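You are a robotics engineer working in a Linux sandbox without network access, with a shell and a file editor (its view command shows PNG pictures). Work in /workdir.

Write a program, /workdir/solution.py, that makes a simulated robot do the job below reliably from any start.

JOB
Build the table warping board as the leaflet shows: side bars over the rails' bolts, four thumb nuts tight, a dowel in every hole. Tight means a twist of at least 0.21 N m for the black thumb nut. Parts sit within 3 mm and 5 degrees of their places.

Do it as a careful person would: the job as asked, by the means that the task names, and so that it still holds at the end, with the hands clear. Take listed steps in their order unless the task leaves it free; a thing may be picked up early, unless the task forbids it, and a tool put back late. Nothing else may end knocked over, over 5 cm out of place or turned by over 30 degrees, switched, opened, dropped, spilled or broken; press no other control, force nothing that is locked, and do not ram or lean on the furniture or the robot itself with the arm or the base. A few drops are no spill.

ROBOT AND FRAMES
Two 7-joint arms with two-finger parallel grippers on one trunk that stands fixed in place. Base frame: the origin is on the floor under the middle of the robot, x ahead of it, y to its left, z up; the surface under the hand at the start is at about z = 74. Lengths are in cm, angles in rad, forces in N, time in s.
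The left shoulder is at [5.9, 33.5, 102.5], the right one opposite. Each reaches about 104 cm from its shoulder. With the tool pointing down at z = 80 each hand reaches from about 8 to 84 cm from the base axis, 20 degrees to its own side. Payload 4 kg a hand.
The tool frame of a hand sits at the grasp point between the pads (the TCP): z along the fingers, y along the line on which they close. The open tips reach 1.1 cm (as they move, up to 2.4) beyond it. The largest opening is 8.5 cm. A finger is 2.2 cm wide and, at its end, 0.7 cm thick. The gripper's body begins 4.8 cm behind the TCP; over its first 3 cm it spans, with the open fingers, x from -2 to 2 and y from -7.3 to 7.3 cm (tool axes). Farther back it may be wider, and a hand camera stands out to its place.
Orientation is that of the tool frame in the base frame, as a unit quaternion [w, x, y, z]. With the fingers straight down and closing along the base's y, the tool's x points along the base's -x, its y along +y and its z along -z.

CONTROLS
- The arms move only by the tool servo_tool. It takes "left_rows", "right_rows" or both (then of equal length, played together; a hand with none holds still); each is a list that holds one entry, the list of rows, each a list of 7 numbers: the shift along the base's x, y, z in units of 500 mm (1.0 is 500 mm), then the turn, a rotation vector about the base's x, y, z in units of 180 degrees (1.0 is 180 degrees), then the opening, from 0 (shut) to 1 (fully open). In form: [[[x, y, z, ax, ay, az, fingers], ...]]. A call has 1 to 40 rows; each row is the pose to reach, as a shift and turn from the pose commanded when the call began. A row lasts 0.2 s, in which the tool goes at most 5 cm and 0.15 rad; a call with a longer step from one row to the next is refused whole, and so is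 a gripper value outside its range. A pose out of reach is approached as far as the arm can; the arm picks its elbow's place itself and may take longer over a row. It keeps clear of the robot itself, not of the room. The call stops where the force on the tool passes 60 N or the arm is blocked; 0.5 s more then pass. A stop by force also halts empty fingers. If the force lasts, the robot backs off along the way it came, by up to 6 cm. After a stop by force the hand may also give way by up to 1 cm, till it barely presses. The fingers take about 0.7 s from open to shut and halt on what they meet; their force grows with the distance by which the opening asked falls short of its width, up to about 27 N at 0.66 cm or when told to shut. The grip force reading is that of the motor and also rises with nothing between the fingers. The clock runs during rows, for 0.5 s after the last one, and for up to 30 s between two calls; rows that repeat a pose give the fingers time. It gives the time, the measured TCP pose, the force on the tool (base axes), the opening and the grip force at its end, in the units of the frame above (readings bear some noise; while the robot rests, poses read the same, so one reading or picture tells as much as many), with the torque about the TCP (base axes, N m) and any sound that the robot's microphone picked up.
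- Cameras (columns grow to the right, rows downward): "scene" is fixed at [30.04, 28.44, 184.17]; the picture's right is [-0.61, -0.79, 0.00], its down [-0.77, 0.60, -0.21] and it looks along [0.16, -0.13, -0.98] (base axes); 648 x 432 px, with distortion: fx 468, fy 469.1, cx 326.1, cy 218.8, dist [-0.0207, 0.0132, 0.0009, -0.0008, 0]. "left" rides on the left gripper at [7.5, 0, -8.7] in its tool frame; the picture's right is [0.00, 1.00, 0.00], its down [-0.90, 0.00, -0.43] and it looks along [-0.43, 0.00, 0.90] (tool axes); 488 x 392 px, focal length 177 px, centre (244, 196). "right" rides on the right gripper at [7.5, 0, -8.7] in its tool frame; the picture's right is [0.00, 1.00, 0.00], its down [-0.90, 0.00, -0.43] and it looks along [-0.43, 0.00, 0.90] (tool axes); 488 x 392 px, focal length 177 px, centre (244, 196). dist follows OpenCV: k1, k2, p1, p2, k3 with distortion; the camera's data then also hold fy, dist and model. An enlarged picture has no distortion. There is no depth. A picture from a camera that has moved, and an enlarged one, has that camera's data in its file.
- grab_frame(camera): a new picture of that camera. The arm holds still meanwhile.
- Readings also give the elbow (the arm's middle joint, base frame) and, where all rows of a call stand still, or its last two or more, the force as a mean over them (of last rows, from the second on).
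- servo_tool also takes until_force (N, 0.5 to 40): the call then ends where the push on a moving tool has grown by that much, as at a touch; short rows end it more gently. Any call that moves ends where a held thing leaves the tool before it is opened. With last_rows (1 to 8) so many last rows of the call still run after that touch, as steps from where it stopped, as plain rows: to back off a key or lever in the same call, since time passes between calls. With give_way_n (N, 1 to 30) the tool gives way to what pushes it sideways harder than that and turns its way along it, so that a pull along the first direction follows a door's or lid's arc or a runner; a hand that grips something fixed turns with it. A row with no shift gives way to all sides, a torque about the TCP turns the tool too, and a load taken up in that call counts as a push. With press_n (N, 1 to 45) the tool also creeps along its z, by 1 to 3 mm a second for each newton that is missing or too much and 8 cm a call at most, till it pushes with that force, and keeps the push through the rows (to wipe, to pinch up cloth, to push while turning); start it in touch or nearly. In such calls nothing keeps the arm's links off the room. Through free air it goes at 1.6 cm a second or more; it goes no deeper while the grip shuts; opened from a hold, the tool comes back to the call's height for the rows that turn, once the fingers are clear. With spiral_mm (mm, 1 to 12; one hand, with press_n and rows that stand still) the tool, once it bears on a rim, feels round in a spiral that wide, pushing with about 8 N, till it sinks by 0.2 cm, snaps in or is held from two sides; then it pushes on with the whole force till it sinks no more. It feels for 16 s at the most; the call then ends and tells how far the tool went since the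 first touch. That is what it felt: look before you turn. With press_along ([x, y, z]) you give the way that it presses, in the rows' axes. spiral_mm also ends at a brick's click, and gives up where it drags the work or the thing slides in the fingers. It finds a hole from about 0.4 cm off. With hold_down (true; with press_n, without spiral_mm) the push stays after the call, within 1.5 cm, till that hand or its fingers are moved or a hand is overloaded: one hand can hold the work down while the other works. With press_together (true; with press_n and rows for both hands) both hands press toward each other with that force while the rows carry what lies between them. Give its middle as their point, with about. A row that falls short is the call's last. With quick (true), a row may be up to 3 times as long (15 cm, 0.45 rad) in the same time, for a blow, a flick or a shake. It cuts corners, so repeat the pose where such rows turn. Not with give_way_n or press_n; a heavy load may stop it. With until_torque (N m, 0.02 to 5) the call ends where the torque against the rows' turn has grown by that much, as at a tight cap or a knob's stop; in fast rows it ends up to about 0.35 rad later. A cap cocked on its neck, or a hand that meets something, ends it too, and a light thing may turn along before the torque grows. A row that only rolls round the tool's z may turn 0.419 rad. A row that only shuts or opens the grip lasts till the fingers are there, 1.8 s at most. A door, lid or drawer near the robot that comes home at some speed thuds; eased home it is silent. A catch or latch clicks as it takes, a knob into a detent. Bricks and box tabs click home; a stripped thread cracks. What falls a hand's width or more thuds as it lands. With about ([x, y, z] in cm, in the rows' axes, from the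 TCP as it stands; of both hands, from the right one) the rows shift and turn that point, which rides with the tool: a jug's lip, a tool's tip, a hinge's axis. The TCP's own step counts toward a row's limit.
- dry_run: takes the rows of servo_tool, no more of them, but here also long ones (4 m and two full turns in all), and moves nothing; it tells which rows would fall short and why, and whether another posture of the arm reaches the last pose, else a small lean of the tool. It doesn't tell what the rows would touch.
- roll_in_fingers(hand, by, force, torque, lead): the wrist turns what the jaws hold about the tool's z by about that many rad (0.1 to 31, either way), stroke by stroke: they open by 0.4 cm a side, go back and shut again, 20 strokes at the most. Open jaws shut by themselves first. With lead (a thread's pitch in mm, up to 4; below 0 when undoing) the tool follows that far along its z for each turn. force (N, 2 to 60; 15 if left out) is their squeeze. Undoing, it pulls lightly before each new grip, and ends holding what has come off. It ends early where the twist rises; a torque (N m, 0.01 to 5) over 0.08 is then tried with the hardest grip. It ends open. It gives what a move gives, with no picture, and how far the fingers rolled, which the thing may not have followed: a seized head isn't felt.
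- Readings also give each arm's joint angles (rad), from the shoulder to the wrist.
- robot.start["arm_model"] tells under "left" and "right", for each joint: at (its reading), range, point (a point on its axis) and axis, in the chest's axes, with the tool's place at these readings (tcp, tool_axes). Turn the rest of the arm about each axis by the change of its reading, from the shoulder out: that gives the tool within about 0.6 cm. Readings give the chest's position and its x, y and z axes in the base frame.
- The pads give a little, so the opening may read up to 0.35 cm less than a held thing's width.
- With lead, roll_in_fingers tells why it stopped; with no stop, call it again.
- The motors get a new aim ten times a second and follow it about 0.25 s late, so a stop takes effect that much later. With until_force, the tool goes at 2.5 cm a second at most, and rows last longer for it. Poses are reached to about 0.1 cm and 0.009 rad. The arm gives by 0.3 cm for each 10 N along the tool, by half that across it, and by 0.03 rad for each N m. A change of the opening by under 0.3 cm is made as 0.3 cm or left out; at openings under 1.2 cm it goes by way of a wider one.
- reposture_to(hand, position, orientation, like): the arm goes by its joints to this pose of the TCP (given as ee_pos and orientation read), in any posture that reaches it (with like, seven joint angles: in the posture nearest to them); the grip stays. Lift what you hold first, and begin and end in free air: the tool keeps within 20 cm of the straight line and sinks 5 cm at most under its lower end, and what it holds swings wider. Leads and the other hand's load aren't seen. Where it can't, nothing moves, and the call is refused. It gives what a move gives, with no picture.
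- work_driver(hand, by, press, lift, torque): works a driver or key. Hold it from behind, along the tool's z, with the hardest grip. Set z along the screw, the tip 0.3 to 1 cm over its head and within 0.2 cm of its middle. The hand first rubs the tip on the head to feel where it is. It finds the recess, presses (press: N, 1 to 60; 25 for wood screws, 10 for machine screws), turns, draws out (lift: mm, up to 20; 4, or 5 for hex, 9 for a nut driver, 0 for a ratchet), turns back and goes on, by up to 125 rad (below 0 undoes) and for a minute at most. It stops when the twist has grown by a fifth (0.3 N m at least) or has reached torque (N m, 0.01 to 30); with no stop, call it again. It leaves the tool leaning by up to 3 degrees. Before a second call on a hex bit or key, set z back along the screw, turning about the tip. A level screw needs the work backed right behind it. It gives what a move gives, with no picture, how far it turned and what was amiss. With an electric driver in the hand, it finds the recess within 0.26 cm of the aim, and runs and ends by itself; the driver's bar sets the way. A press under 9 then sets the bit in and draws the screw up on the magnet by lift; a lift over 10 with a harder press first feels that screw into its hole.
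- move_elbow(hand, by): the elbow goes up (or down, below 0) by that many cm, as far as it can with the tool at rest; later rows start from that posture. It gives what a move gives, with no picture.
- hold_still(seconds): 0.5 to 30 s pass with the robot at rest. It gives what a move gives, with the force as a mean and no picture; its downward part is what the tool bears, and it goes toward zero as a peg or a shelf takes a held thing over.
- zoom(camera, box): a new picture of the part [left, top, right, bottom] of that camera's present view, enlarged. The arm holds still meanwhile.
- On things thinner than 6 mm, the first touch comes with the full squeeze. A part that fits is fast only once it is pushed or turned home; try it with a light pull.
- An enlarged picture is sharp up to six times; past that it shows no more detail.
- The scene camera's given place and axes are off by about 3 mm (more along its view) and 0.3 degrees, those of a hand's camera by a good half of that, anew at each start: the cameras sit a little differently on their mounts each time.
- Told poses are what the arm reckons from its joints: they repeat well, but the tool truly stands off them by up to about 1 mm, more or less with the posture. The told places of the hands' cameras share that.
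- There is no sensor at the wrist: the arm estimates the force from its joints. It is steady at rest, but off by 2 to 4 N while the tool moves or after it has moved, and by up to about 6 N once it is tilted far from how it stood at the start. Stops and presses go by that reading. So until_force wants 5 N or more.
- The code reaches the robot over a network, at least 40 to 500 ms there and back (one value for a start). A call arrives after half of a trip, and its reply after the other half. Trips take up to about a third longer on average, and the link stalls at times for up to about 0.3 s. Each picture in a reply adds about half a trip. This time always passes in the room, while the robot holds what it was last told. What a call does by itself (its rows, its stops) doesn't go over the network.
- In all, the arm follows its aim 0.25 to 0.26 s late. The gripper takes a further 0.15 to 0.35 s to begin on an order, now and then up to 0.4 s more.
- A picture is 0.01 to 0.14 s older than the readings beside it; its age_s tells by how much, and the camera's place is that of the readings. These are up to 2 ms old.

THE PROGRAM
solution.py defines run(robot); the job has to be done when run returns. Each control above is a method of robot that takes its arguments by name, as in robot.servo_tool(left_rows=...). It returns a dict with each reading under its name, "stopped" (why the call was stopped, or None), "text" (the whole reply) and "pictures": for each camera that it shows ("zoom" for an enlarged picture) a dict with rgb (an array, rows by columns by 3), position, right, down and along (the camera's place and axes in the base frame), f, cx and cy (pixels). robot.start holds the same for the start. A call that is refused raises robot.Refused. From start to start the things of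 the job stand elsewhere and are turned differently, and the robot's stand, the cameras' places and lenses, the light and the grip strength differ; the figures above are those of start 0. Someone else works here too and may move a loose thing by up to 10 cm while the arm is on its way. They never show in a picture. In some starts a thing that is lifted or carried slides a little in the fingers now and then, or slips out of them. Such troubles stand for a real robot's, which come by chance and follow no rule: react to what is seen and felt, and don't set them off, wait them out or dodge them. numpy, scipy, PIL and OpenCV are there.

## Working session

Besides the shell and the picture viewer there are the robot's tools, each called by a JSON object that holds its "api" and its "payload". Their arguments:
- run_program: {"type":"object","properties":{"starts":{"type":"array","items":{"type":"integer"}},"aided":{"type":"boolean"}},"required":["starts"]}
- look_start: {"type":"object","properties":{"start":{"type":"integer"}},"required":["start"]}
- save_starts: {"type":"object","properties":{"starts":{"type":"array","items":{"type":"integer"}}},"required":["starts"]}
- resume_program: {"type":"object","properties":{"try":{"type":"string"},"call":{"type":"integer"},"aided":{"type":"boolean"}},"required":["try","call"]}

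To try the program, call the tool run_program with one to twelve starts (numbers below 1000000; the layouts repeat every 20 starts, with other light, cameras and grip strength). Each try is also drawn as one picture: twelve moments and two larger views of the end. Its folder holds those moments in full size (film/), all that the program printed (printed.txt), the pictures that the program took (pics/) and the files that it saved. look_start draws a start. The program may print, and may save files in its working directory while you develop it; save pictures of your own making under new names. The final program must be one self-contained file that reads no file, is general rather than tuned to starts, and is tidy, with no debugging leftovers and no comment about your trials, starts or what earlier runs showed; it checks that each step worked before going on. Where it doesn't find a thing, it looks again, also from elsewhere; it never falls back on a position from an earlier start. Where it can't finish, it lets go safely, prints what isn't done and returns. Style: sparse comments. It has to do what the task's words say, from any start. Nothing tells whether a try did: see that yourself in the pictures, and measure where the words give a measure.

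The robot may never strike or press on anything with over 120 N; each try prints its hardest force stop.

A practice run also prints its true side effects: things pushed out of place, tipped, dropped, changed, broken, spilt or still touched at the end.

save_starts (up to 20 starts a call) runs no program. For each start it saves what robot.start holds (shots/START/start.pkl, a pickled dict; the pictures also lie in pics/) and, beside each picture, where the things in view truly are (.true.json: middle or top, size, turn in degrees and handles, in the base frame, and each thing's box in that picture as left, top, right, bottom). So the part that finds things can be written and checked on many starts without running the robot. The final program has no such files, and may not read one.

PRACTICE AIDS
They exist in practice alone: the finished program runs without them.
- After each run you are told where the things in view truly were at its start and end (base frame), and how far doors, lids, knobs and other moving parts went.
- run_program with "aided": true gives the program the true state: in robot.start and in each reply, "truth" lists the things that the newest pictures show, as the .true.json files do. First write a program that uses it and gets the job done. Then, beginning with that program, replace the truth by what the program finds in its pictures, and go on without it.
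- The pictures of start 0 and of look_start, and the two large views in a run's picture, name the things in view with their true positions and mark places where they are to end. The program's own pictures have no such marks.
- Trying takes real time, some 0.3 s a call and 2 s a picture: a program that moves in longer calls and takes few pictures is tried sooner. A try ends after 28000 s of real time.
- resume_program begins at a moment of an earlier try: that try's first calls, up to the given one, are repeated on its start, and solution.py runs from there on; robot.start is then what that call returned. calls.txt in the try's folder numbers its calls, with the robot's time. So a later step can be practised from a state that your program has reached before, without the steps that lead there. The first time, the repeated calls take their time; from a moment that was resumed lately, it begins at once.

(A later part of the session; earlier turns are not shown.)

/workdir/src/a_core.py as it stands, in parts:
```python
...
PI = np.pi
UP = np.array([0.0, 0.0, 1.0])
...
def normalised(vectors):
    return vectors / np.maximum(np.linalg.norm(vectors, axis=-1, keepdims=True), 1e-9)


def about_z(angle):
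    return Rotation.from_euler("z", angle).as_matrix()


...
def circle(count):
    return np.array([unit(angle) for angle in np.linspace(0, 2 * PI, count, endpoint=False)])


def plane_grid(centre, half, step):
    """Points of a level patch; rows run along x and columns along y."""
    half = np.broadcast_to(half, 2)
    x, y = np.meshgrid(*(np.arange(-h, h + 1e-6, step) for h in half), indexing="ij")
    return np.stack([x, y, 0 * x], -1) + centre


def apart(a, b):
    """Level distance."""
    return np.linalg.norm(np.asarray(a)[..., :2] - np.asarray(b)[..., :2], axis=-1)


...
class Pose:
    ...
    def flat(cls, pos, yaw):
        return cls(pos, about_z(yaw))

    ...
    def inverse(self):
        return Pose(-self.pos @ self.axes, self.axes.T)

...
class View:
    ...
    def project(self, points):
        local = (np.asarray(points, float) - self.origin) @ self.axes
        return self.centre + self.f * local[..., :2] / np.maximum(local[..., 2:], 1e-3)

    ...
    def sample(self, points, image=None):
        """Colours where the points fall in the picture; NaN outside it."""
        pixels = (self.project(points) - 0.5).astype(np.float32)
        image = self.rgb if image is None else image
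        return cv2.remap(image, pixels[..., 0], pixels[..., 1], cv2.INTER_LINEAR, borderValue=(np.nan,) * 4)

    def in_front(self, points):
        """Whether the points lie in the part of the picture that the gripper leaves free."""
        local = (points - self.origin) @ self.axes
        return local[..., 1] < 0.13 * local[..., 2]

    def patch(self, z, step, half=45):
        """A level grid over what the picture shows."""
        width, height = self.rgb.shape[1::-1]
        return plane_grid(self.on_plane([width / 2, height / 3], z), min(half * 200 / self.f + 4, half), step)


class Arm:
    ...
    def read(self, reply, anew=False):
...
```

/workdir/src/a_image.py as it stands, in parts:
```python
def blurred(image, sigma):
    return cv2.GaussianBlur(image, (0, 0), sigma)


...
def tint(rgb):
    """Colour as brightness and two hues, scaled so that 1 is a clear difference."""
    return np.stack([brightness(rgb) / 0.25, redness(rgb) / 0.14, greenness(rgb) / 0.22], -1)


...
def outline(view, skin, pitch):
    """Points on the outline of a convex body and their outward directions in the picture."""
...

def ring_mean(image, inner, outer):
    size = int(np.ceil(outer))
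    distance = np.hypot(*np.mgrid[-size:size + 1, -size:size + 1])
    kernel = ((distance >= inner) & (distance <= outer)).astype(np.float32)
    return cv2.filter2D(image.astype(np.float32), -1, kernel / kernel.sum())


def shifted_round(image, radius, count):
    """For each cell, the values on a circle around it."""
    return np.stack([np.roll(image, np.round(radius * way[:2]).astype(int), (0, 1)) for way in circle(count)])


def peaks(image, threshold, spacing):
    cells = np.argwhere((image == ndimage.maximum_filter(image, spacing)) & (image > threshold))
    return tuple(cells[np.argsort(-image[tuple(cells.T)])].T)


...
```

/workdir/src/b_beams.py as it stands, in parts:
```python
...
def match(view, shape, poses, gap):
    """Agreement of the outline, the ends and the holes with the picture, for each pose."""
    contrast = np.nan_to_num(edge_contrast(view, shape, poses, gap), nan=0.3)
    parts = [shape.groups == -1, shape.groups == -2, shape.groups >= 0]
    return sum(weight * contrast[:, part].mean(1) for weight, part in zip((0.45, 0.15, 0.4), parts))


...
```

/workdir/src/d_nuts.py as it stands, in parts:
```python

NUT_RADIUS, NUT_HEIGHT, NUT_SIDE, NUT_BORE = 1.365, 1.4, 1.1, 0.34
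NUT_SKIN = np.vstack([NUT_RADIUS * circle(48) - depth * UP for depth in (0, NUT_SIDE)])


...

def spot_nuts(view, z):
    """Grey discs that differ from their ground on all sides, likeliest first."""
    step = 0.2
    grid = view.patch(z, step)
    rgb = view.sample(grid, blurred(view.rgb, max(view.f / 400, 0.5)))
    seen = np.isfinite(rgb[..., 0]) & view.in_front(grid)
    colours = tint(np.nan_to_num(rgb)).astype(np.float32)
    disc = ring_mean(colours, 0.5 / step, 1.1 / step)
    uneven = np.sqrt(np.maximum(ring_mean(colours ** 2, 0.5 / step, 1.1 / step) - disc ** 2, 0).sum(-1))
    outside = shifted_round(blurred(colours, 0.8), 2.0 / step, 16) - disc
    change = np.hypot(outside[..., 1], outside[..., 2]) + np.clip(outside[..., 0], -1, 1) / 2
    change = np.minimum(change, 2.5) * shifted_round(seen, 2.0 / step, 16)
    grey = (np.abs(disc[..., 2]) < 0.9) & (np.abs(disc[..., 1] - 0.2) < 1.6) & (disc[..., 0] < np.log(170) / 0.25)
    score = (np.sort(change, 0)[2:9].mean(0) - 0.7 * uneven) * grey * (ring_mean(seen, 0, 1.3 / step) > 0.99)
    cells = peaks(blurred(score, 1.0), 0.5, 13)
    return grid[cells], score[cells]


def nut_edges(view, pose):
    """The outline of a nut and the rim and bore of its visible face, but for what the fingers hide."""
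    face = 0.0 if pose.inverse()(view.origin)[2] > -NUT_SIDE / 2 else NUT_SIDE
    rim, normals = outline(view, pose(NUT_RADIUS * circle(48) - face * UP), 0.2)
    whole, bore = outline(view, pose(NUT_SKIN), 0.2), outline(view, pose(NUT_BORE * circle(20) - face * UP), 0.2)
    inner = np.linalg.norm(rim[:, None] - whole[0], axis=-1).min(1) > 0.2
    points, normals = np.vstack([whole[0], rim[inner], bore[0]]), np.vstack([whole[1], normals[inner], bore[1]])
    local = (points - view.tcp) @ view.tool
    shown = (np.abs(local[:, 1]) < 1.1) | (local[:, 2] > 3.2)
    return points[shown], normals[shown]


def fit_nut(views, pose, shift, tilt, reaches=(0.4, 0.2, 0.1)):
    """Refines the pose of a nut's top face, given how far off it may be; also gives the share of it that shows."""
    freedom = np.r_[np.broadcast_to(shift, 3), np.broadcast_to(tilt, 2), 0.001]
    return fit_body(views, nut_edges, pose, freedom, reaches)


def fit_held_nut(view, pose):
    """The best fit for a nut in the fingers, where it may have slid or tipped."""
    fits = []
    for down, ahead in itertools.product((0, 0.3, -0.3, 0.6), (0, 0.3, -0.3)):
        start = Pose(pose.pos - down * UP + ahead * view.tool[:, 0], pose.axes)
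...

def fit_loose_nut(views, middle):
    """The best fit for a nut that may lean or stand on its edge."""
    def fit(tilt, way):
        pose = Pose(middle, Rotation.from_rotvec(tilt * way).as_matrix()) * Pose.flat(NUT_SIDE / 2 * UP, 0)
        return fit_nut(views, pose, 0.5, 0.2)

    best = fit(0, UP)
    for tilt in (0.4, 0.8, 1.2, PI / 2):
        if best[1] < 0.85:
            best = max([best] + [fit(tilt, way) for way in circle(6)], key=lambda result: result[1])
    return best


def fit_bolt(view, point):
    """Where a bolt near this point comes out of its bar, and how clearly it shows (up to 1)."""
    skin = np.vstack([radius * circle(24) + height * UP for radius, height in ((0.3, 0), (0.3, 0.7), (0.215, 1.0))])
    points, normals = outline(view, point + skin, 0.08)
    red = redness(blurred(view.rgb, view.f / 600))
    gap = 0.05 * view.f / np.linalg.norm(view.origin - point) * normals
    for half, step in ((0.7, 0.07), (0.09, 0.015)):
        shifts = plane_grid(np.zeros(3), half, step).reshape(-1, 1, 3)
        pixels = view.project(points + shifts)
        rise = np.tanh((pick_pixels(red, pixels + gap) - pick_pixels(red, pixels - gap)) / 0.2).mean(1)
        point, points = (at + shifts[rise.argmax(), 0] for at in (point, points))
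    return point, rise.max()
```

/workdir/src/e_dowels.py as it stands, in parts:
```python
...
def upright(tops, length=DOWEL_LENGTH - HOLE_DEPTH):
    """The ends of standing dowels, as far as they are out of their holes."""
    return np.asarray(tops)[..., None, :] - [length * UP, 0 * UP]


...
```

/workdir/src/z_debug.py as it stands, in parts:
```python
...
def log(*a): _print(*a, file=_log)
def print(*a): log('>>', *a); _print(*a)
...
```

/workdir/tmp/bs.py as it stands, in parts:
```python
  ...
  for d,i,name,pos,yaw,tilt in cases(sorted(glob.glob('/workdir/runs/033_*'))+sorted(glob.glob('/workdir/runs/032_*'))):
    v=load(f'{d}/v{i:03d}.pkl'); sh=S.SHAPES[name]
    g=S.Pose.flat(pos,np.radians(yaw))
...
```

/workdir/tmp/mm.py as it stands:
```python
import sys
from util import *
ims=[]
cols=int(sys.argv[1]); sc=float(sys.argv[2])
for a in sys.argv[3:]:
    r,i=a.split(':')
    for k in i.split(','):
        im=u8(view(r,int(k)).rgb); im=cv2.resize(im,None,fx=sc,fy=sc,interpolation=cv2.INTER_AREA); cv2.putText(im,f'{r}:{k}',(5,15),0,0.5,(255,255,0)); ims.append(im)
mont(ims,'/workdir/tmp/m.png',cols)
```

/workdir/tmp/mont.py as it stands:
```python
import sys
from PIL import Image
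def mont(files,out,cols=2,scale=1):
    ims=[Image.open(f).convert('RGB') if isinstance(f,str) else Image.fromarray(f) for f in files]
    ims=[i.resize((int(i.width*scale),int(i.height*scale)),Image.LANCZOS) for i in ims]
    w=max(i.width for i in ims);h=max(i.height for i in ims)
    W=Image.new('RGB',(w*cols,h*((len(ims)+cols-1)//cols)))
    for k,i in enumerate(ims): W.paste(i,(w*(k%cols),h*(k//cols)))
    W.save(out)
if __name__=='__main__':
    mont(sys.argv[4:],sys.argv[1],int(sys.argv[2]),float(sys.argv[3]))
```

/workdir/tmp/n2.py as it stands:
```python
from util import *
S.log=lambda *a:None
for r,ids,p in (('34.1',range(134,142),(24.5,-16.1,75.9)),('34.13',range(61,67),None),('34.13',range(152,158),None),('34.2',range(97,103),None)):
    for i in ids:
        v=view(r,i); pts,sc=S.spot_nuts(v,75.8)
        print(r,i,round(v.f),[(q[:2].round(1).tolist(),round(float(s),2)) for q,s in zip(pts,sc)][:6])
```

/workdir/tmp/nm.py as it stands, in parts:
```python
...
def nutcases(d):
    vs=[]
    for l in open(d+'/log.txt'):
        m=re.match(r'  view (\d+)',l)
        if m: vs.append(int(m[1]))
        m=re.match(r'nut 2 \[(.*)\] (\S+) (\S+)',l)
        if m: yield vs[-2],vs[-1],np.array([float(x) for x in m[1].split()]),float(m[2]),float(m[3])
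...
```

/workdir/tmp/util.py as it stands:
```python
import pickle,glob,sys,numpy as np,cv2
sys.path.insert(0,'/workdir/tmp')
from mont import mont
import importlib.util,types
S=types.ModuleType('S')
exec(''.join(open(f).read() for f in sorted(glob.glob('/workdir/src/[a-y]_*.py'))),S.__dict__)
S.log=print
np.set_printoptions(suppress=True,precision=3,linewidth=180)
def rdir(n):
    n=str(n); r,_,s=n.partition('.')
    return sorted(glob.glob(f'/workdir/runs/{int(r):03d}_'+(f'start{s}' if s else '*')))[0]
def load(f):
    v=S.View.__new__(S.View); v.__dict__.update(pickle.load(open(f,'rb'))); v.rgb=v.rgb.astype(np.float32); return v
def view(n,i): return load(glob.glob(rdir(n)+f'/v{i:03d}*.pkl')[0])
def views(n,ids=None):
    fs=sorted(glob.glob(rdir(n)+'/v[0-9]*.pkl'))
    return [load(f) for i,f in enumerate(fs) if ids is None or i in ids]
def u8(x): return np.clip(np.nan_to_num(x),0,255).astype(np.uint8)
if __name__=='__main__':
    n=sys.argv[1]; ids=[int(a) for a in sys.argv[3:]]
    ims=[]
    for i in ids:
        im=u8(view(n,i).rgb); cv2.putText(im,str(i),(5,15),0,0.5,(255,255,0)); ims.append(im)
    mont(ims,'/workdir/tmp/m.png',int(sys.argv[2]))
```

```bash
cd /workdir; python3 - <<'E'
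p='src/a_image.py'; s=open(p).read()
old=s[s.index("def ring_mean("):s.index("def shifted_round")]
new='''def mean_under(image, mask):
    return cv2.filter2D(image.astype(np.float32), -1, (mask / mask.sum()).astype(np.float32))


def ring_mean(image, inner, outer):
    size = int(np.ceil(outer))
    distance = np.hypot(*np.mgrid[-size:size + 1, -size:size + 1])
    return mean_under(image, (distance >= inner) & (distance <= outer))


'''
s=s.replace(old,new); open(p,'w').write(s)

p='src/d_nuts.py'; s=open(p).read()
s=s.replace('''NUT_RADIUS, NUT_HEIGHT, NUT_SIDE, NUT_BORE = 1.365, 1.4, 1.1, 0.34
NUT_SKIN = np.vstack([NUT_RADIUS * circle(48) - depth * UP for depth in (0, NUT_SIDE)])
''','''# A nut is a disc on a boss; its pose is that of the disc's free face, which is on top when it is upright.
NUT_RADIUS, NUT_SIDE, BOSS_RADIUS, NUT_HEIGHT, NUT_BORE = 1.365, 1.1, 0.8, 1.5, 0.34
NUT_MIDDLE = -NUT_SIDE / 2 * UP
NUT_RINGS = [radius * circle(int(12 + 27 * radius)) - depth * UP for radius, depth in (
    (NUT_RADIUS, 0), (NUT_RADIUS, NUT_SIDE), (NUT_BORE, 0), (NUT_BORE, NUT_HEIGHT),
    (BOSS_RADIUS, NUT_SIDE), (BOSS_RADIUS, NUT_HEIGHT))]
''')
old=s[s.index("def spot_nuts("):s.index("def fit_nut(")]
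new='''def spot_nuts(view, z):
    """Grey discs, flat or on edge, that differ from their ground on all sides, likeliest first."""
    step = 0.2
    grid, cells = view.patch(z, step), plane_grid(np.zeros(3), 1.2, step)
    rgb = view.sample(grid, blurred(view.rgb, max(view.f / 400, 0.5)))
    seen = np.isfinite(rgb[..., 0]) & view.in_front(grid)
    colours = tint(np.nan_to_num(rgb)).astype(np.float32)
    ground, seen_round = shifted_round(blurred(colours, 0.8), 2.0 / step, 16), shifted_round(seen, 2.0 / step, 16)
    masks = [(np.abs(apart(cells, [0, 0]) - 0.8) < 0.31, 1.0)]
    masks += [(np.all(np.abs(cells @ about_z(yaw)) < [1.1, 0.45, 1], -1), 0.75) for yaw in np.arange(6) * PI / 6]
    score = np.zeros(seen.shape)
    for mask, weight in masks:
        body = mean_under(colours, mask)
        uneven = np.sqrt(np.maximum(mean_under(colours ** 2, mask) - body ** 2, 0).sum(-1))
        light, red, green = np.moveaxis(ground - body, -1, 0)
        change = np.minimum(np.hypot(red, green) + np.clip(light, -1, 1) / 2, 2.5) * seen_round
        grey = (np.abs(body[..., 2]) < 0.9) & (np.abs(body[..., 1] - 0.2) < 1.6) & (body[..., 0] < np.log(170) / 0.25)
        score = np.maximum(score, weight * grey * (np.sort(change, 0)[2:9].mean(0) - 0.7 * uneven))
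    best = peaks(blurred(score * (ring_mean(seen, 0, 1.3 / step) > 0.99), 1.0), 0.5, 15)
    return grid[best], score[best]


def nut_edges(view, pose):
    """The edges of a nut that can be seen, past the fingers and the nut itself."""
    points, normals = outline(view, pose(np.vstack(NUT_RINGS[:2])), 0.2)
    for ring in NUT_RINGS:
        more, ways = outline(view, pose(ring), 0.2)
        new = cdist(more, points).min(1) > 0.2
        points, normals = np.vstack([points, more[new]]), np.vstack([normals, ways[new]])
    local = pose.inverse()(points)
    sight = normalised(pose.inverse()(view.origin) - local)
    x, y, z = np.moveaxis(local + np.geomspace(0.1, 2.5, 8)[:, None, None] * sight, -1, 0)
    hidden = (np.hypot(x, y) < np.where(z > -NUT_SIDE, NUT_RADIUS, BOSS_RADIUS) - 0.03) & (z < 0) & (z > -NUT_HEIGHT)
    # The far side of the boss is as bright as the disc behind it.
    faint = (np.abs(apart(local, [0, 0]) - BOSS_RADIUS) < 0.05) & (np.sum((local * sight)[:, :2], 1) < 0.12)
    in_hand = (points - view.tcp) @ view.tool
    shown = ~hidden.any(0) & ~faint & ((np.abs(in_hand[:, 1]) < 1.1) | (in_hand[:, 2] > 3.2))
    return points[shown], normals[shown]


'''
s=s.replace(old,new)
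old=s[s.index("def fit_loose_nut("):s.index("def fit_bolt(")]
new='''def fit_loose_nut(views, middle):
    """The best fit for a nut that may lean, stand on its edge or lie upside down."""
    fits = []
    for tilts, ways in (((0, PI), 1), ((0.5, PI - 0.5), 6), ((PI / 2,), 12), ((1.0, PI - 1.0), 6)):
        for tilt, way in itertools.product(tilts, circle(ways)):
            pose = Pose(middle, Rotation.from_rotvec(tilt * way).as_matrix()) * Pose.flat(-NUT_MIDDLE, 0)
            fits.append(fit_nut(views, pose, 0.5, 0.2))
        if max(share for _, share in fits) > 0.85:
            break
    return max(fits, key=lambda fit: fit[1])


'''
s=s.replace(old,new); open(p,'w').write(s)
E
cd tmp; python3 n2.py; cat > n3.py <<'E'
from util import *
import time
S.log=lambda *a:None
rec=pickle.load(open('nutrec.pkl','rb'))
down={9,10,11,12,13,21,22,23,25,27,30,31,32,64,65,67,68,69,73,75,76,77}; edge={15,26,61}
def meet(views,near):
    rays=[]
    for v in views:
        p=S.spot_nuts(v,near[2])[0]; p=p[S.apart(p,near)<2.5]
        rays.append(S.normalised((p[0] if len(p) else near)-v.origin))
    A=[np.eye(3)-np.outer(r,r) for r in rays]
    return np.linalg.solve(sum(A),sum(a@v.origin for a,v in zip(A,views)))
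for k,(r,a,b,p) in enumerate(rec):
    if len(sys.argv)>1 and str(k) not in sys.argv[1:]: continue
    vs=[view(r,a),view(r,b)]; t=time.time()
    m=meet(vs,p)
    f=[S.fit_nut(vs,S.Pose(m,S.Rotation.from_rotvec([tl,0,0]).as_matrix())*S.Pose.flat(-S.NUT_MIDDLE,0),0.5,0.2)[1] for tl in (0,np.pi)]
    n,sh=S.fit_loose_nut(vs,m)
    print(k,'DOWN' if k in down else 'EDGE' if k in edge else 'up',(m-n(S.NUT_MIDDLE)).round(1),np.round(f,2),round(n.pos[2],2),round(np.arccos(n.axes[2,2]),2),round(sh,2),round(time.time()-t,1))
E
python3 n3.py
```

```text
34.1 134 516 [([50.1, -31.2], 0.87), ([33.1, -13.4], 0.72)]
34.1 135 517 [([49.7, -5.1], 2.28), ([33.1, -13.5], 0.74)]
34.1 136 729 [([23.6, -19.0], 1.91), ([26.6, -18.2], 0.62)]
34.1 137 730 [([23.6, -19.1], 1.92), ([32.6, -13.5], 1.5), ([26.6, -18.3], 0.65)]
34.1 138 350 [([49.7, -6.7], 2.14), ([32.5, -13.5], 1.12), ([23.3, -7.5], 0.65), ([23.5, 23.3], 0.65)]
34.1 139 972 [([23.4, -19.0], 1.72)]
34.1 140 1062 [([23.6, -19.1], 1.77)]
34.1 141 594 [([23.7, -19.0], 1.79), ([18.3, -20.0], 0.82)]
34.13 61 519 [([55.7, -17.9], 1.3), ([63.7, -17.7], 0.77), ([66.9, -18.3], 0.71)]
34.13 62 730 [([55.8, -18.0], 1.33), ([51.2, -25.4], 0.68)]
34.13 63 731 [([51.2, -3.4], 0.82), ([51.2, -9.2], 0.65)]
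34.13 64 351 [([26.9, -9.7], 1.35), ([23.7, -3.3], 0.7)]
34.13 65 968 [([55.7, -18.0], 1.34)]
34.13 66 1064 [([55.8, -18.1], 1.24)]
34.13 152 517 [([49.8, -1.5], 2.24)]
34.13 153 730 [([25.0, -1.2], 2.07)]
34.13 154 729 [([25.0, -1.1], 2.11), ([31.6, 3.7], 0.99), ([18.2, 21.1], 0.8), ([18.2, 13.7], 0.78), ([18.2, 10.7], 0.75), ([18.2, 2.1], 0.69)]
34.13 155 352 [([49.8, -2.6], 2.2), ([24.8, -2.0], 1.75), ([31.6, 3.4], 1.26)]
34.13 156 937 [([31.6, 3.4], 1.11)]
34.13 157 1062 [([31.7, 3.5], 0.84)]
34.2 97 517 [([47.5, 25.6], 0.75)]
34.2 98 728 [([47.0, 25.6], 1.38)]
34.2 99 730 [([46.8, 25.6], 1.39)]
34.2 100 350 [([29.9, 3.1], 2.27), ([55.5, 2.9], 2.32), ([46.9, 25.7], 1.22)]
34.2 101 940 [([46.9, 25.6], 1.33)]
34.2 102 1062 [([46.9, 25.3], 1.23)]
0 up [ 0.  -0.1  0.1] [0.91 0.66] 75.6 0.03 0.91 0.5
1 up [ 0.  -0.   0.5] [0.95 0.67] 76.17 0.02 0.95 0.4
2 up [-0.   0.1  0.7] [0.78 0.56] 78.54 0.16 0.79 4.5
3 up [0.  0.2 1. ] [0.85 0.38] 77.88 0.07 0.85 4.6
4 up [-0.1 -0.   0.7] [0.94 0.67] 76.25 0.0 0.94 0.4
5 up [-0.1 -0.   0.3] [0.94 0.7 ] 76.25 0.01 0.94 0.4
6 up [ 0.1 -0.1 -0.1] [0.99 0.72] 76.17 0.02 0.99 0.4
7 up [0.1 0.2 0.4] [0.91 0.68] 78.5 0.02 0.91 0.5
8 up [ 0.2  0.1 -0.3] [0.85 0.66] 77.91 0.02 0.87 1.7
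9 DOWN [-0.  -0.1  0.6] [0.69 0.89] 74.18 3.13 0.89 0.5
10 DOWN [-0.  -0.   0.8] [0.76 0.91] 74.17 3.12 0.91 0.5
11 DOWN [-0.1 -0.   0.8] [0.78 0.89] 76.38 3.13 0.89 0.5
12 DOWN [-0.  -0.1  0.7] [0.76 0.89] 76.38 3.12 0.89 0.5
13 DOWN [-0.1 -0.1  0.7] [0.76 0.89] 76.43 3.13 0.89 0.5
14 up [0.  0.  0.2] [0.94 0.68] 75.52 0.01 0.94 0.5
15 EDGE [0.  0.1 1. ] [0.3  0.31] 75.2 1.57 0.89 3.3
16 up [-0.  -0.2 -0.1] [0.96 0.44] 75.61 0.5 0.96 0.6
17 up [-0.   0.1  0.7] [0.84 0.65] 78.5 0.01 0.87 1.9
18 up [-0.1  0.1  0.4] [0.82 0.7 ] 77.88 0.03 0.82 4.7
19 up [0.  0.  0.1] [0.95 0.69] 76.09 0.01 0.95 0.5
20 up [-0.1 -0.   0. ] [0.47 0.41] 78.07 0.72 0.94 1.8
21 DOWN [0.1 0.  0.5] [0.77 0.91] 74.1 3.13 0.91 0.5
22 DOWN [0.  0.  0.7] [0.77 0.9 ] 74.11 3.11 0.9 0.5
23 DOWN [-0.1  0.   0.4] [0.76 0.93] 74.04 3.13 0.93 0.5
24 up [-0.  -0.   0.3] [0.97 0.67] 76.08 0.0 0.97 0.5
25 DOWN [-0.   0.1  0.4] [0.75 0.86] 74.02 3.13 0.86 0.5
26 EDGE [0.  0.1 0.7] [0.33 0.36] 75.24 1.56 0.92 3.6
27 DOWN [0.2 0.1 0.2] [0.75 0.88] 76.36 3.13 0.88 0.5
28 up [-0.   0.   0.7] [0.93 0.69] 75.57 0.04 0.93 0.5
29 up [-0.   0.   0.6] [0.92 0.7 ] 75.53 0.04 0.92 0.5
30 DOWN [ 0.  -0.   0.2] [0.76 0.91] 74.03 3.12 0.91 0.5
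31 DOWN [-0.   0.1  0.9] [0.53 0.81] 76.26 3.1 0.81 5.1
32 DOWN [-0.   0.1  0.9] [0.74 0.86] 76.34 3.12 0.86 0.6
33 up [-0.   0.   0.5] [0.9  0.65] 75.58 0.01 0.9 0.4
34 up [-0.1  0.1  1.1] [0.71 0.56] 78.48 0.03 0.84 4.9
35 up [-0.   0.1  0.8] [0.8  0.72] 77.89 0.05 0.8 4.8
36 up [ 0.  -0.1 -0. ] [0.95 0.7 ] 75.56 0.03 0.95 0.4
37 up [-0.  -0.1  0.2] [0.92 0.69] 75.55 0.04 0.92 0.4
38 up [0.1 0.1 0.4] [0.88 0.71] 78.43 0.03 0.88 0.5
39 up [0.1 0.  0.2] [0.81 0.7 ] 77.87 0.02 0.81 4.5
40 up [-0.1  0.1  0.5] [0.89 0.7 ] 75.5 0.2 0.89 0.5
41 up [-0.1 -0.   0.3] [0.8  0.68] 78.55 0.02 0.83 4.6
42 up [-0.1  0.   0.5] [0.8  0.73] 77.91 0.09 0.8 4.6
43 up [-0.  -0.1  0.3] [0.95 0.68] 76.23 0.01 0.95 0.4
44 up [ 0.  -0.1  0.7] [0.86 0.69] 78.46 0.03 0.86 0.5
45 up [ 0.1 -0.1  0.3] [0.8  0.72] 77.86 0.11 0.8 4.7
46 up [-0.   0.1  0.6] [0.94 0.68] 76.16 0.01 0.94 0.4
47 up [-0.   0.   0.8] [0.77 0.63] 78.44 0.05 0.87 1.9
48 up [-0.1  0.1  0.9] [0.81 0.71] 77.83 0.07 0.81 4.9
49 up [ 0.  -0.   0.5] [0.89 0.68] 76.18 0.05 0.89 0.5
50 up [ 0.1 -0.   0.6] [0.92 0.66] 76.22 0.01 0.92 0.5
51 up [-0.   0.1  0.4] [0.92 0.64] 76.12 0.0 0.92 0.4
52 up [-0.1 -0.   0. ] [0.84 0.62] 75.64 0.13 0.86 1.7
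53 up [0.  0.1 0.7] [0.97 0.71] 75.59 0.03 0.97 0.4
54 up [-0.1  0.2  1.5] [0.74 0.62] 78.52 0.07 0.78 4.6
55 up [-0.   0.1  0.4] [0.81 0.66] 77.91 0.04 0.81 4.4
56 up [-0.1 -0.   0.3] [0.93 0.63] 75.69 0.11 0.93 0.5
57 up [ 0.1  0.1 -0.1] [0.89 0.68] 78.46 0.02 0.89 0.5
58 up [ 0.1 -0.  -0.2] [0.85 0.71] 77.92 0.01 0.86 1.8
59 up [ 0.  -0.   0.5] [0.95 0.66] 76.23 0.01 0.95 0.5
60 up [0.1 0.  0.7] [0.97 0.73] 76.21 0.01 0.97 0.4
61 EDGE [0.  0.  1.1] [0.4  0.45] 75.47 1.57 0.59 5.2
62 up [-0.  -0.   0.3] [0.96 0.68] 76.21 0.0 0.96 0.5
63 up [0.1 0.1 0.9] [0.93 0.67] 75.67 0.04 0.93 0.5
64 DOWN [-0.  -0.1  0.5] [0.75 0.88] 74.12 3.13 0.88 0.5
65 DOWN [-0.2 -0.   0.3] [0.56 0.49] 77.06 2.73 0.95 1.8
66 up [0.  0.1 0.6] [0.9  0.69] 75.65 0.05 0.9 0.5
67 DOWN [-0.1  0.   0.6] [0.54 0.5 ] 77.11 2.72 0.93 1.9
68 DOWN [0.1 0.  0.6] [0.63 0.88] 76.44 3.13 0.88 0.6
69 DOWN [-0.1 -0.1  0.4] [0.79 0.9 ] 76.43 3.13 0.9 0.5
70 up [ 0.1 -0.1  0.2] [0.96 0.69] 75.59 0.02 0.96 0.5
71 up [ 0.  -0.1  0.4] [0.95 0.66] 75.56 0.01 0.95 0.5
72 up [ 0.1 -0.1  0.1] [0.89 0.59] 75.56 0.06 0.89 0.5
73 DOWN [ 0.  -0.   0.3] [0.75 0.87] 74.12 3.14 0.87 0.5
74 up [ 0.  -0.   0.1] [0.97 0.72] 75.59 0.02 0.97 0.5
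75 DOWN [-0.   0.   0.9] [0.81 0.91] 74.07 3.13 0.91 0.5
76 DOWN [-0.1  0.1  0.9] [0.75 0.86] 76.44 3.12 0.86 0.5
77 DOWN [-0.1  0.   0.4] [0.54 0.85] 76.39 3.12 0.85 4.6
```

```bash
cd /workdir/tmp; cat > n4.py <<'E'
from util import *
S.log=lambda *a:None
from numpy import pi as PI
for r,i,p in (('34.1',139,(26.6,-18.2)),('34.1',136,(26.6,-18.2)),('34.1',138,(26.6,-18.2)),('34.1',137,(32.6,-13.5)),('34.13',157,(31.7,3.5)),('34.1',134,(50.1,-31.2)),('34.1',134,(33.1,-13.4)),('34.13',63,(51.2,-3.4)),('34.13',61,(63.7,-17.7)),('34.1',138,(23.3,-7.5))):
    view_=view(r,i); step=0.2
    grid, cells = view_.patch(75.8, step), S.plane_grid(np.zeros(3), 1.2, step)
    rgb = view_.sample(grid, S.blurred(view_.rgb, max(view_.f / 400, 0.5)))
    seen = np.isfinite(rgb[..., 0]) & view_.in_front(grid)
    colours = S.tint(np.nan_to_num(rgb)).astype(np.float32)
    ground, seen_round = S.shifted_round(S.blurred(colours, 0.8), 2.0 / step, 16), S.shifted_round(seen, 2.0 / step, 16)
    near=S.apart(grid,p)<1.0; best=None
    for yaw in np.arange(6)*PI/6:
        mask=np.all(np.abs(cells @ S.about_z(yaw)) < [1.1, 0.45, 1], -1)
        body = S.mean_under(colours, mask)
        un = np.sqrt(np.maximum(S.mean_under(colours ** 2, mask) - body ** 2, 0))
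        light, red, green = np.moveaxis(ground - body, -1, 0)
        change = np.minimum(np.hypot(red, green) + np.clip(light, -1, 1) / 2, 2.5) * seen_round
        c=np.sort(change, 0)[2:9].mean(0); sc=(c-0.7*np.linalg.norm(un,axis=-1))-100*~near
        k=np.unravel_index(sc.argmax(),sc.shape)
        if best is None or sc[k]>best[0]: best=(sc[k],c[k],un[k],body[k],np.sort(light[:,k[0],k[1]])[[2,5,8]],np.sort(np.hypot(red,green)[:,k[0],k[1]])[[2,5,8]])
    print(r,i,p,*[np.round(b,2) for b in best])
E
python3 n4.py; python3 mm.py 4 0.7 34.1:134,136,138,139 34.13:61,63,154,157
```

```text
34.1 139 (26.6, -18.2) 0.66 1.36 [0.98 0.21 0.1 ] [17.3   0.35  0.01] [1.55 2.22 2.79] [0.84 0.86 0.89]
34.1 136 (26.6, -18.2) 0.89 1.15 [0.22 0.26 0.16] [16.6   0.72  0.16] [0.35 2.12 2.83] [0.48 0.7  0.71]
34.1 138 (26.6, -18.2) 0.0 0.0 [0. 0. 0.] [7.17 0.   0.  ] [0. 0. 0.] [0. 0. 0.]
34.1 137 (32.6, -13.5) 1.17 1.41 [0.27 0.18 0.14] [18.24  0.3   0.12] [-0.04  0.28  0.81] [0.76 1.01 1.03]
34.13 157 (31.7, 3.5) 1.13 2.33 [1.65 0.38 0.16] [16.05  0.32  0.12] [0.46 0.56 1.09] [1.91 2.08 2.17]
34.1 134 (50.1, -31.2) 1.17 1.32 [0.16 0.13 0.06] [20.08  1.7   0.91] [-0.19  0.02  0.11] [0.39 0.6  1.91]
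34.1 134 (33.1, -13.4) 0.97 1.23 [0.27 0.2  0.18] [18.44  0.24  0.14] [-8.42  0.12  0.37] [0.28 1.03 1.08]
34.13 63 (51.2, -3.4) 1.34 2.5 [0.34 1.57 0.37] [15.79  0.86  1.05] [1.02 1.36 1.48] [1.98 2.18 2.21]
34.13 61 (63.7, -17.7) 1.03 1.24 [0.29 0.04 0.03] [19.42  0.45  0.4 ] [-3.01 -2.61 -1.96] [0.06 2.14 2.3 ]
34.1 138 (23.3, -7.5) 1.08 1.36 [0.14 0.37 0.09] [19.62  3.12  0.49] [-1.15 -0.97 -0.84] [0.28 1.41 4.22]
```

View /workdir/tmp/m.png

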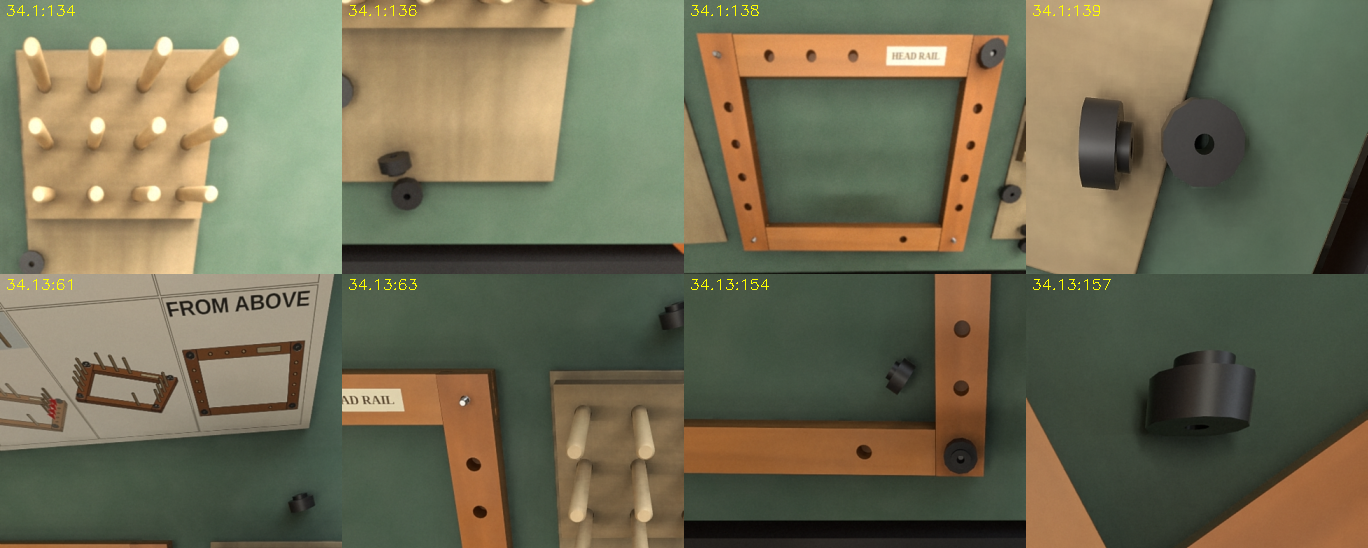

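```bash
cd /workdir; python3 - <<'E'
p='src/d_nuts.py'; s=open(p).read()
old=s[s.index("    masks = [(np.abs(apart"):s.index("    best = peaks(")]
new='''    masks = [np.abs(apart(cells, [0, 0]) - 0.8) < 0.31]
    masks += [np.all(np.abs(cells @ about_z(yaw)) < [1.1, 0.45, 1], -1) for yaw in np.arange(6) * PI / 6]
    score = np.zeros(seen.shape)
    for mask, weight in zip(masks, [1.0] + 6 * [0.8]):
        body = mean_under(colours, mask)
        uneven = np.sqrt(np.maximum(mean_under(colours ** 2, mask) - body ** 2, 0) @ [0.2, 1, 1])
        coloured = np.maximum(np.abs(body - [0, 0.3, 0]) - [np.log(170) / 0.25, 0.8, 0.4], 0) @ [2, 0.7, 1.5]
        light, red, green = np.moveaxis(ground - body, -1, 0)
        change = np.minimum(np.hypot(red, green) + np.clip(light, -1, 2) / 2, 2.5) * seen_round
        score = np.maximum(score, weight * (np.sort(change, 0)[2:8].mean(0) - 0.7 * uneven - coloured))
'''
s=s.replace(old,new); open(p,'w').write(s)
E
cd tmp; cat > n5.py <<'E'
from util import *
import re
S.log=lambda *a:None
out=[]
for d in sorted(glob.glob('/workdir/runs/03[124]_*')+glob.glob('/workdir/runs/028_*')+glob.glob('/workdir/runs/027_*')):
    L=open(d+'/log.txt').read().split('\n'); ids=[]; run=[]
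    for l in L:
        m=re.match(r'  view (\d+)',l)
        if m: run.append(int(m[1]))
        elif l.startswith('  ['):
            if len(run)==4: ids+=run
            run=[]
    for i in ids[:40]:
        v=load(f'{d}/v{i:03d}.pkl')
        for p,s in zip(*S.spot_nuts(v,75.8)):
            c=v.project(p); r=2.8*v.f/np.linalg.norm(v.origin-p)
            M=np.array([[32/r,0,32-c[0]*32/r],[0,32/r,32-c[1]*32/r]]); im=u8(255*(cv2.warpAffine(v.rgb,M,(64,64))/255)**0.7)
            cv2.putText(im,f'{s:.2f}',(1,9),0,0.35,(255,255,0)); out.append((s,im,d,i,p))
out.sort(key=lambda o:o[0]); print(len(out),np.histogram([o[0] for o in out],np.arange(0.4,2.7,0.1))[0])
sel=[o for o in out if 0.6<o[0]<1.35]; print(len(sel))
mont([o[1] for o in sel[::max(1,len(sel)//200+1)]],'m.png',20)
E
python3 n5.py; python3 n2.py | head -8
```

```text
1258 [  2  34  65 104 119 151 181  93  32  13  14  15  26  42  81  52  26  35  44  69  60   0]
753
34.1 134 516 [([33.1, -13.6], 0.88)]
34.1 135 517 [([49.7, -5.1], 2.28), ([33.1, -13.5], 0.86)]
34.1 136 729 [([23.8, -19.0], 2.07), ([26.6, -18.0], 1.13), ([18.2, -29.4], 1.16), ([18.2, -41.6], 1.07), ([18.2, -33.2], 1.1), ([18.2, -22.8], 1.07)]
34.1 137 730 [([23.8, -19.1], 2.09), ([32.6, -13.5], 1.71), ([26.6, -18.1], 1.11), ([18.2, -9.7], 1.11), ([18.2, -3.5], 1.1), ([18.2, 2.5], 1.07)]
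34.1 138 350 [([49.7, -6.7], 2.18), ([32.5, -13.3], 1.6), ([51.1, 1.5], 1.11), ([47.9, 3.7], 0.87)]
34.1 139 972 [([23.4, -19.2], 1.93), ([26.6, -18.0], 1.13)]
34.1 140 1062 [([23.6, -19.1], 1.94)]
34.1 141 594 [([23.7, -19.0], 1.94), ([18.3, -20.6], 1.18), ([26.5, -18.0], 1.0)]
```

View /workdir/tmp/m.png

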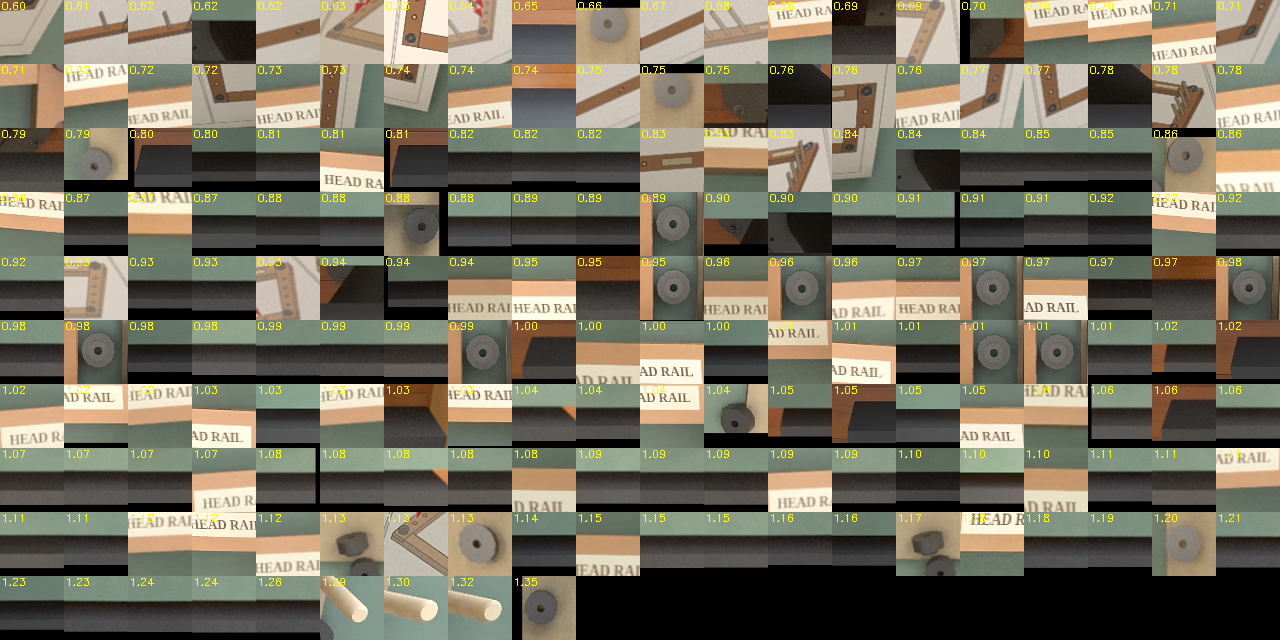

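```bash
cd /workdir; python3 - <<'E'
p='src/d_nuts.py'; s=open(p).read()
old=s[s.index("    masks = [np.abs(apart"):s.index("    best = peaks(")]
new='''
    def stands_out(mask):
        body = mean_under(colours, mask)
        uneven = np.sqrt(np.maximum(mean_under(colours ** 2, mask) - body ** 2, 0) @ [0.4, 1, 1])
        grey = (np.abs(body[..., 2]) < 0.8) & (np.abs(body[..., 1] - 0.2) < 1.4) & (body[..., 0] < np.log(170) / 0.25)
        light, red, green = np.moveaxis(ground - body, -1, 0)
        change = np.minimum(np.hypot(red, green) + np.clip(light, -1, 1.5) / 2, 2.5) * seen_round
        lengthwise = np.maximum(change[:8], change[8:]).min(0)
        return grey * (np.minimum(np.sort(change, 0)[2:9].mean(0), lengthwise + 0.2) - 0.7 * uneven)

    strips = [np.all(np.abs(cells @ about_z(yaw)) < [1.1, 0.45, 1], -1) for yaw in np.arange(6) * PI / 6]
    score = np.maximum(stands_out(np.abs(apart(cells, [0, 0]) - 0.8) < 0.31),
                       0.8 * np.max([stands_out(strip) for strip in strips], 0))
'''
s=s.replace(old,new); open(p,'w').write(s)
E
cd tmp; python3 n5.py; python3 n2.py
```

```text
1029 [  0  38 105 149  97  80  27  26  24  16  21  44  98  38  25  11  35  20  59  69  47   0]
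515
34.1 134 516 [([33.1, -13.6], 0.91)]
34.1 135 517 [([49.7, -5.1], 2.3), ([33.1, -13.5], 0.9), ([46.7, -3.3], 0.69)]
34.1 136 729 [([23.8, -19.0], 2.03), ([26.6, -18.2], 0.91)]
34.1 137 730 [([23.8, -19.1], 2.04), ([32.6, -13.5], 1.71), ([26.6, -18.1], 0.88)]
34.1 138 350 [([49.7, -6.7], 2.21), ([32.5, -13.3], 1.36)]
34.1 139 972 [([23.4, -19.0], 1.88), ([26.8, -18.2], 0.92)]
34.1 140 1062 [([23.6, -19.1], 1.9)]
34.1 141 594 [([23.7, -19.0], 1.91), ([26.5, -18.2], 0.79)]
34.13 61 519 [([55.7, -17.9], 1.58), ([63.7, -17.7], 0.88), ([63.3, 5.9], 0.95), ([66.5, -4.3], 0.54)]
34.13 62 730 [([55.6, -17.8], 1.6), ([51.2, -25.4], 0.76)]
34.13 63 731 [([51.2, -9.4], 0.83), ([51.4, -2.8], 1.0)]
34.13 64 351 [([26.9, -9.7], 1.6), ([49.5, 8.9], 0.72)]
34.13 65 968 [([55.9, -18.0], 1.59)]
34.13 66 1064 [([55.8, -17.9], 1.49)]
34.13 152 517 [([49.8, -1.5], 2.27), ([49.8, 9.1], 0.7), ([47.0, 0.9], 0.74), ([49.6, 5.1], 0.71)]
34.13 153 730 [([25.0, -1.2], 2.25), ([26.2, -8.2], 0.67)]
34.13 154 729 [([25.0, -1.1], 2.26), ([31.8, 3.5], 1.26)]
34.13 155 352 [([49.8, -2.6], 2.29), ([24.8, -2.0], 2.06), ([31.6, 3.6], 1.55)]
34.13 156 937 [([31.6, 3.6], 1.39)]
34.13 157 1062 [([31.5, 3.7], 1.25)]
34.2 97 517 [([47.5, 25.6], 1.05), ([52.9, 33.6], 0.76)]
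34.2 98 728 [([47.0, 25.6], 1.65)]
34.2 99 730 [([47.0, 25.6], 1.63)]
34.2 100 350 [([55.3, 2.9], 2.16), ([29.9, 3.1], 1.94), ([46.9, 25.7], 1.55)]
34.2 101 940 [([46.9, 25.6], 1.62)]
34.2 102 1062 [([46.9, 25.5], 1.62)]
```

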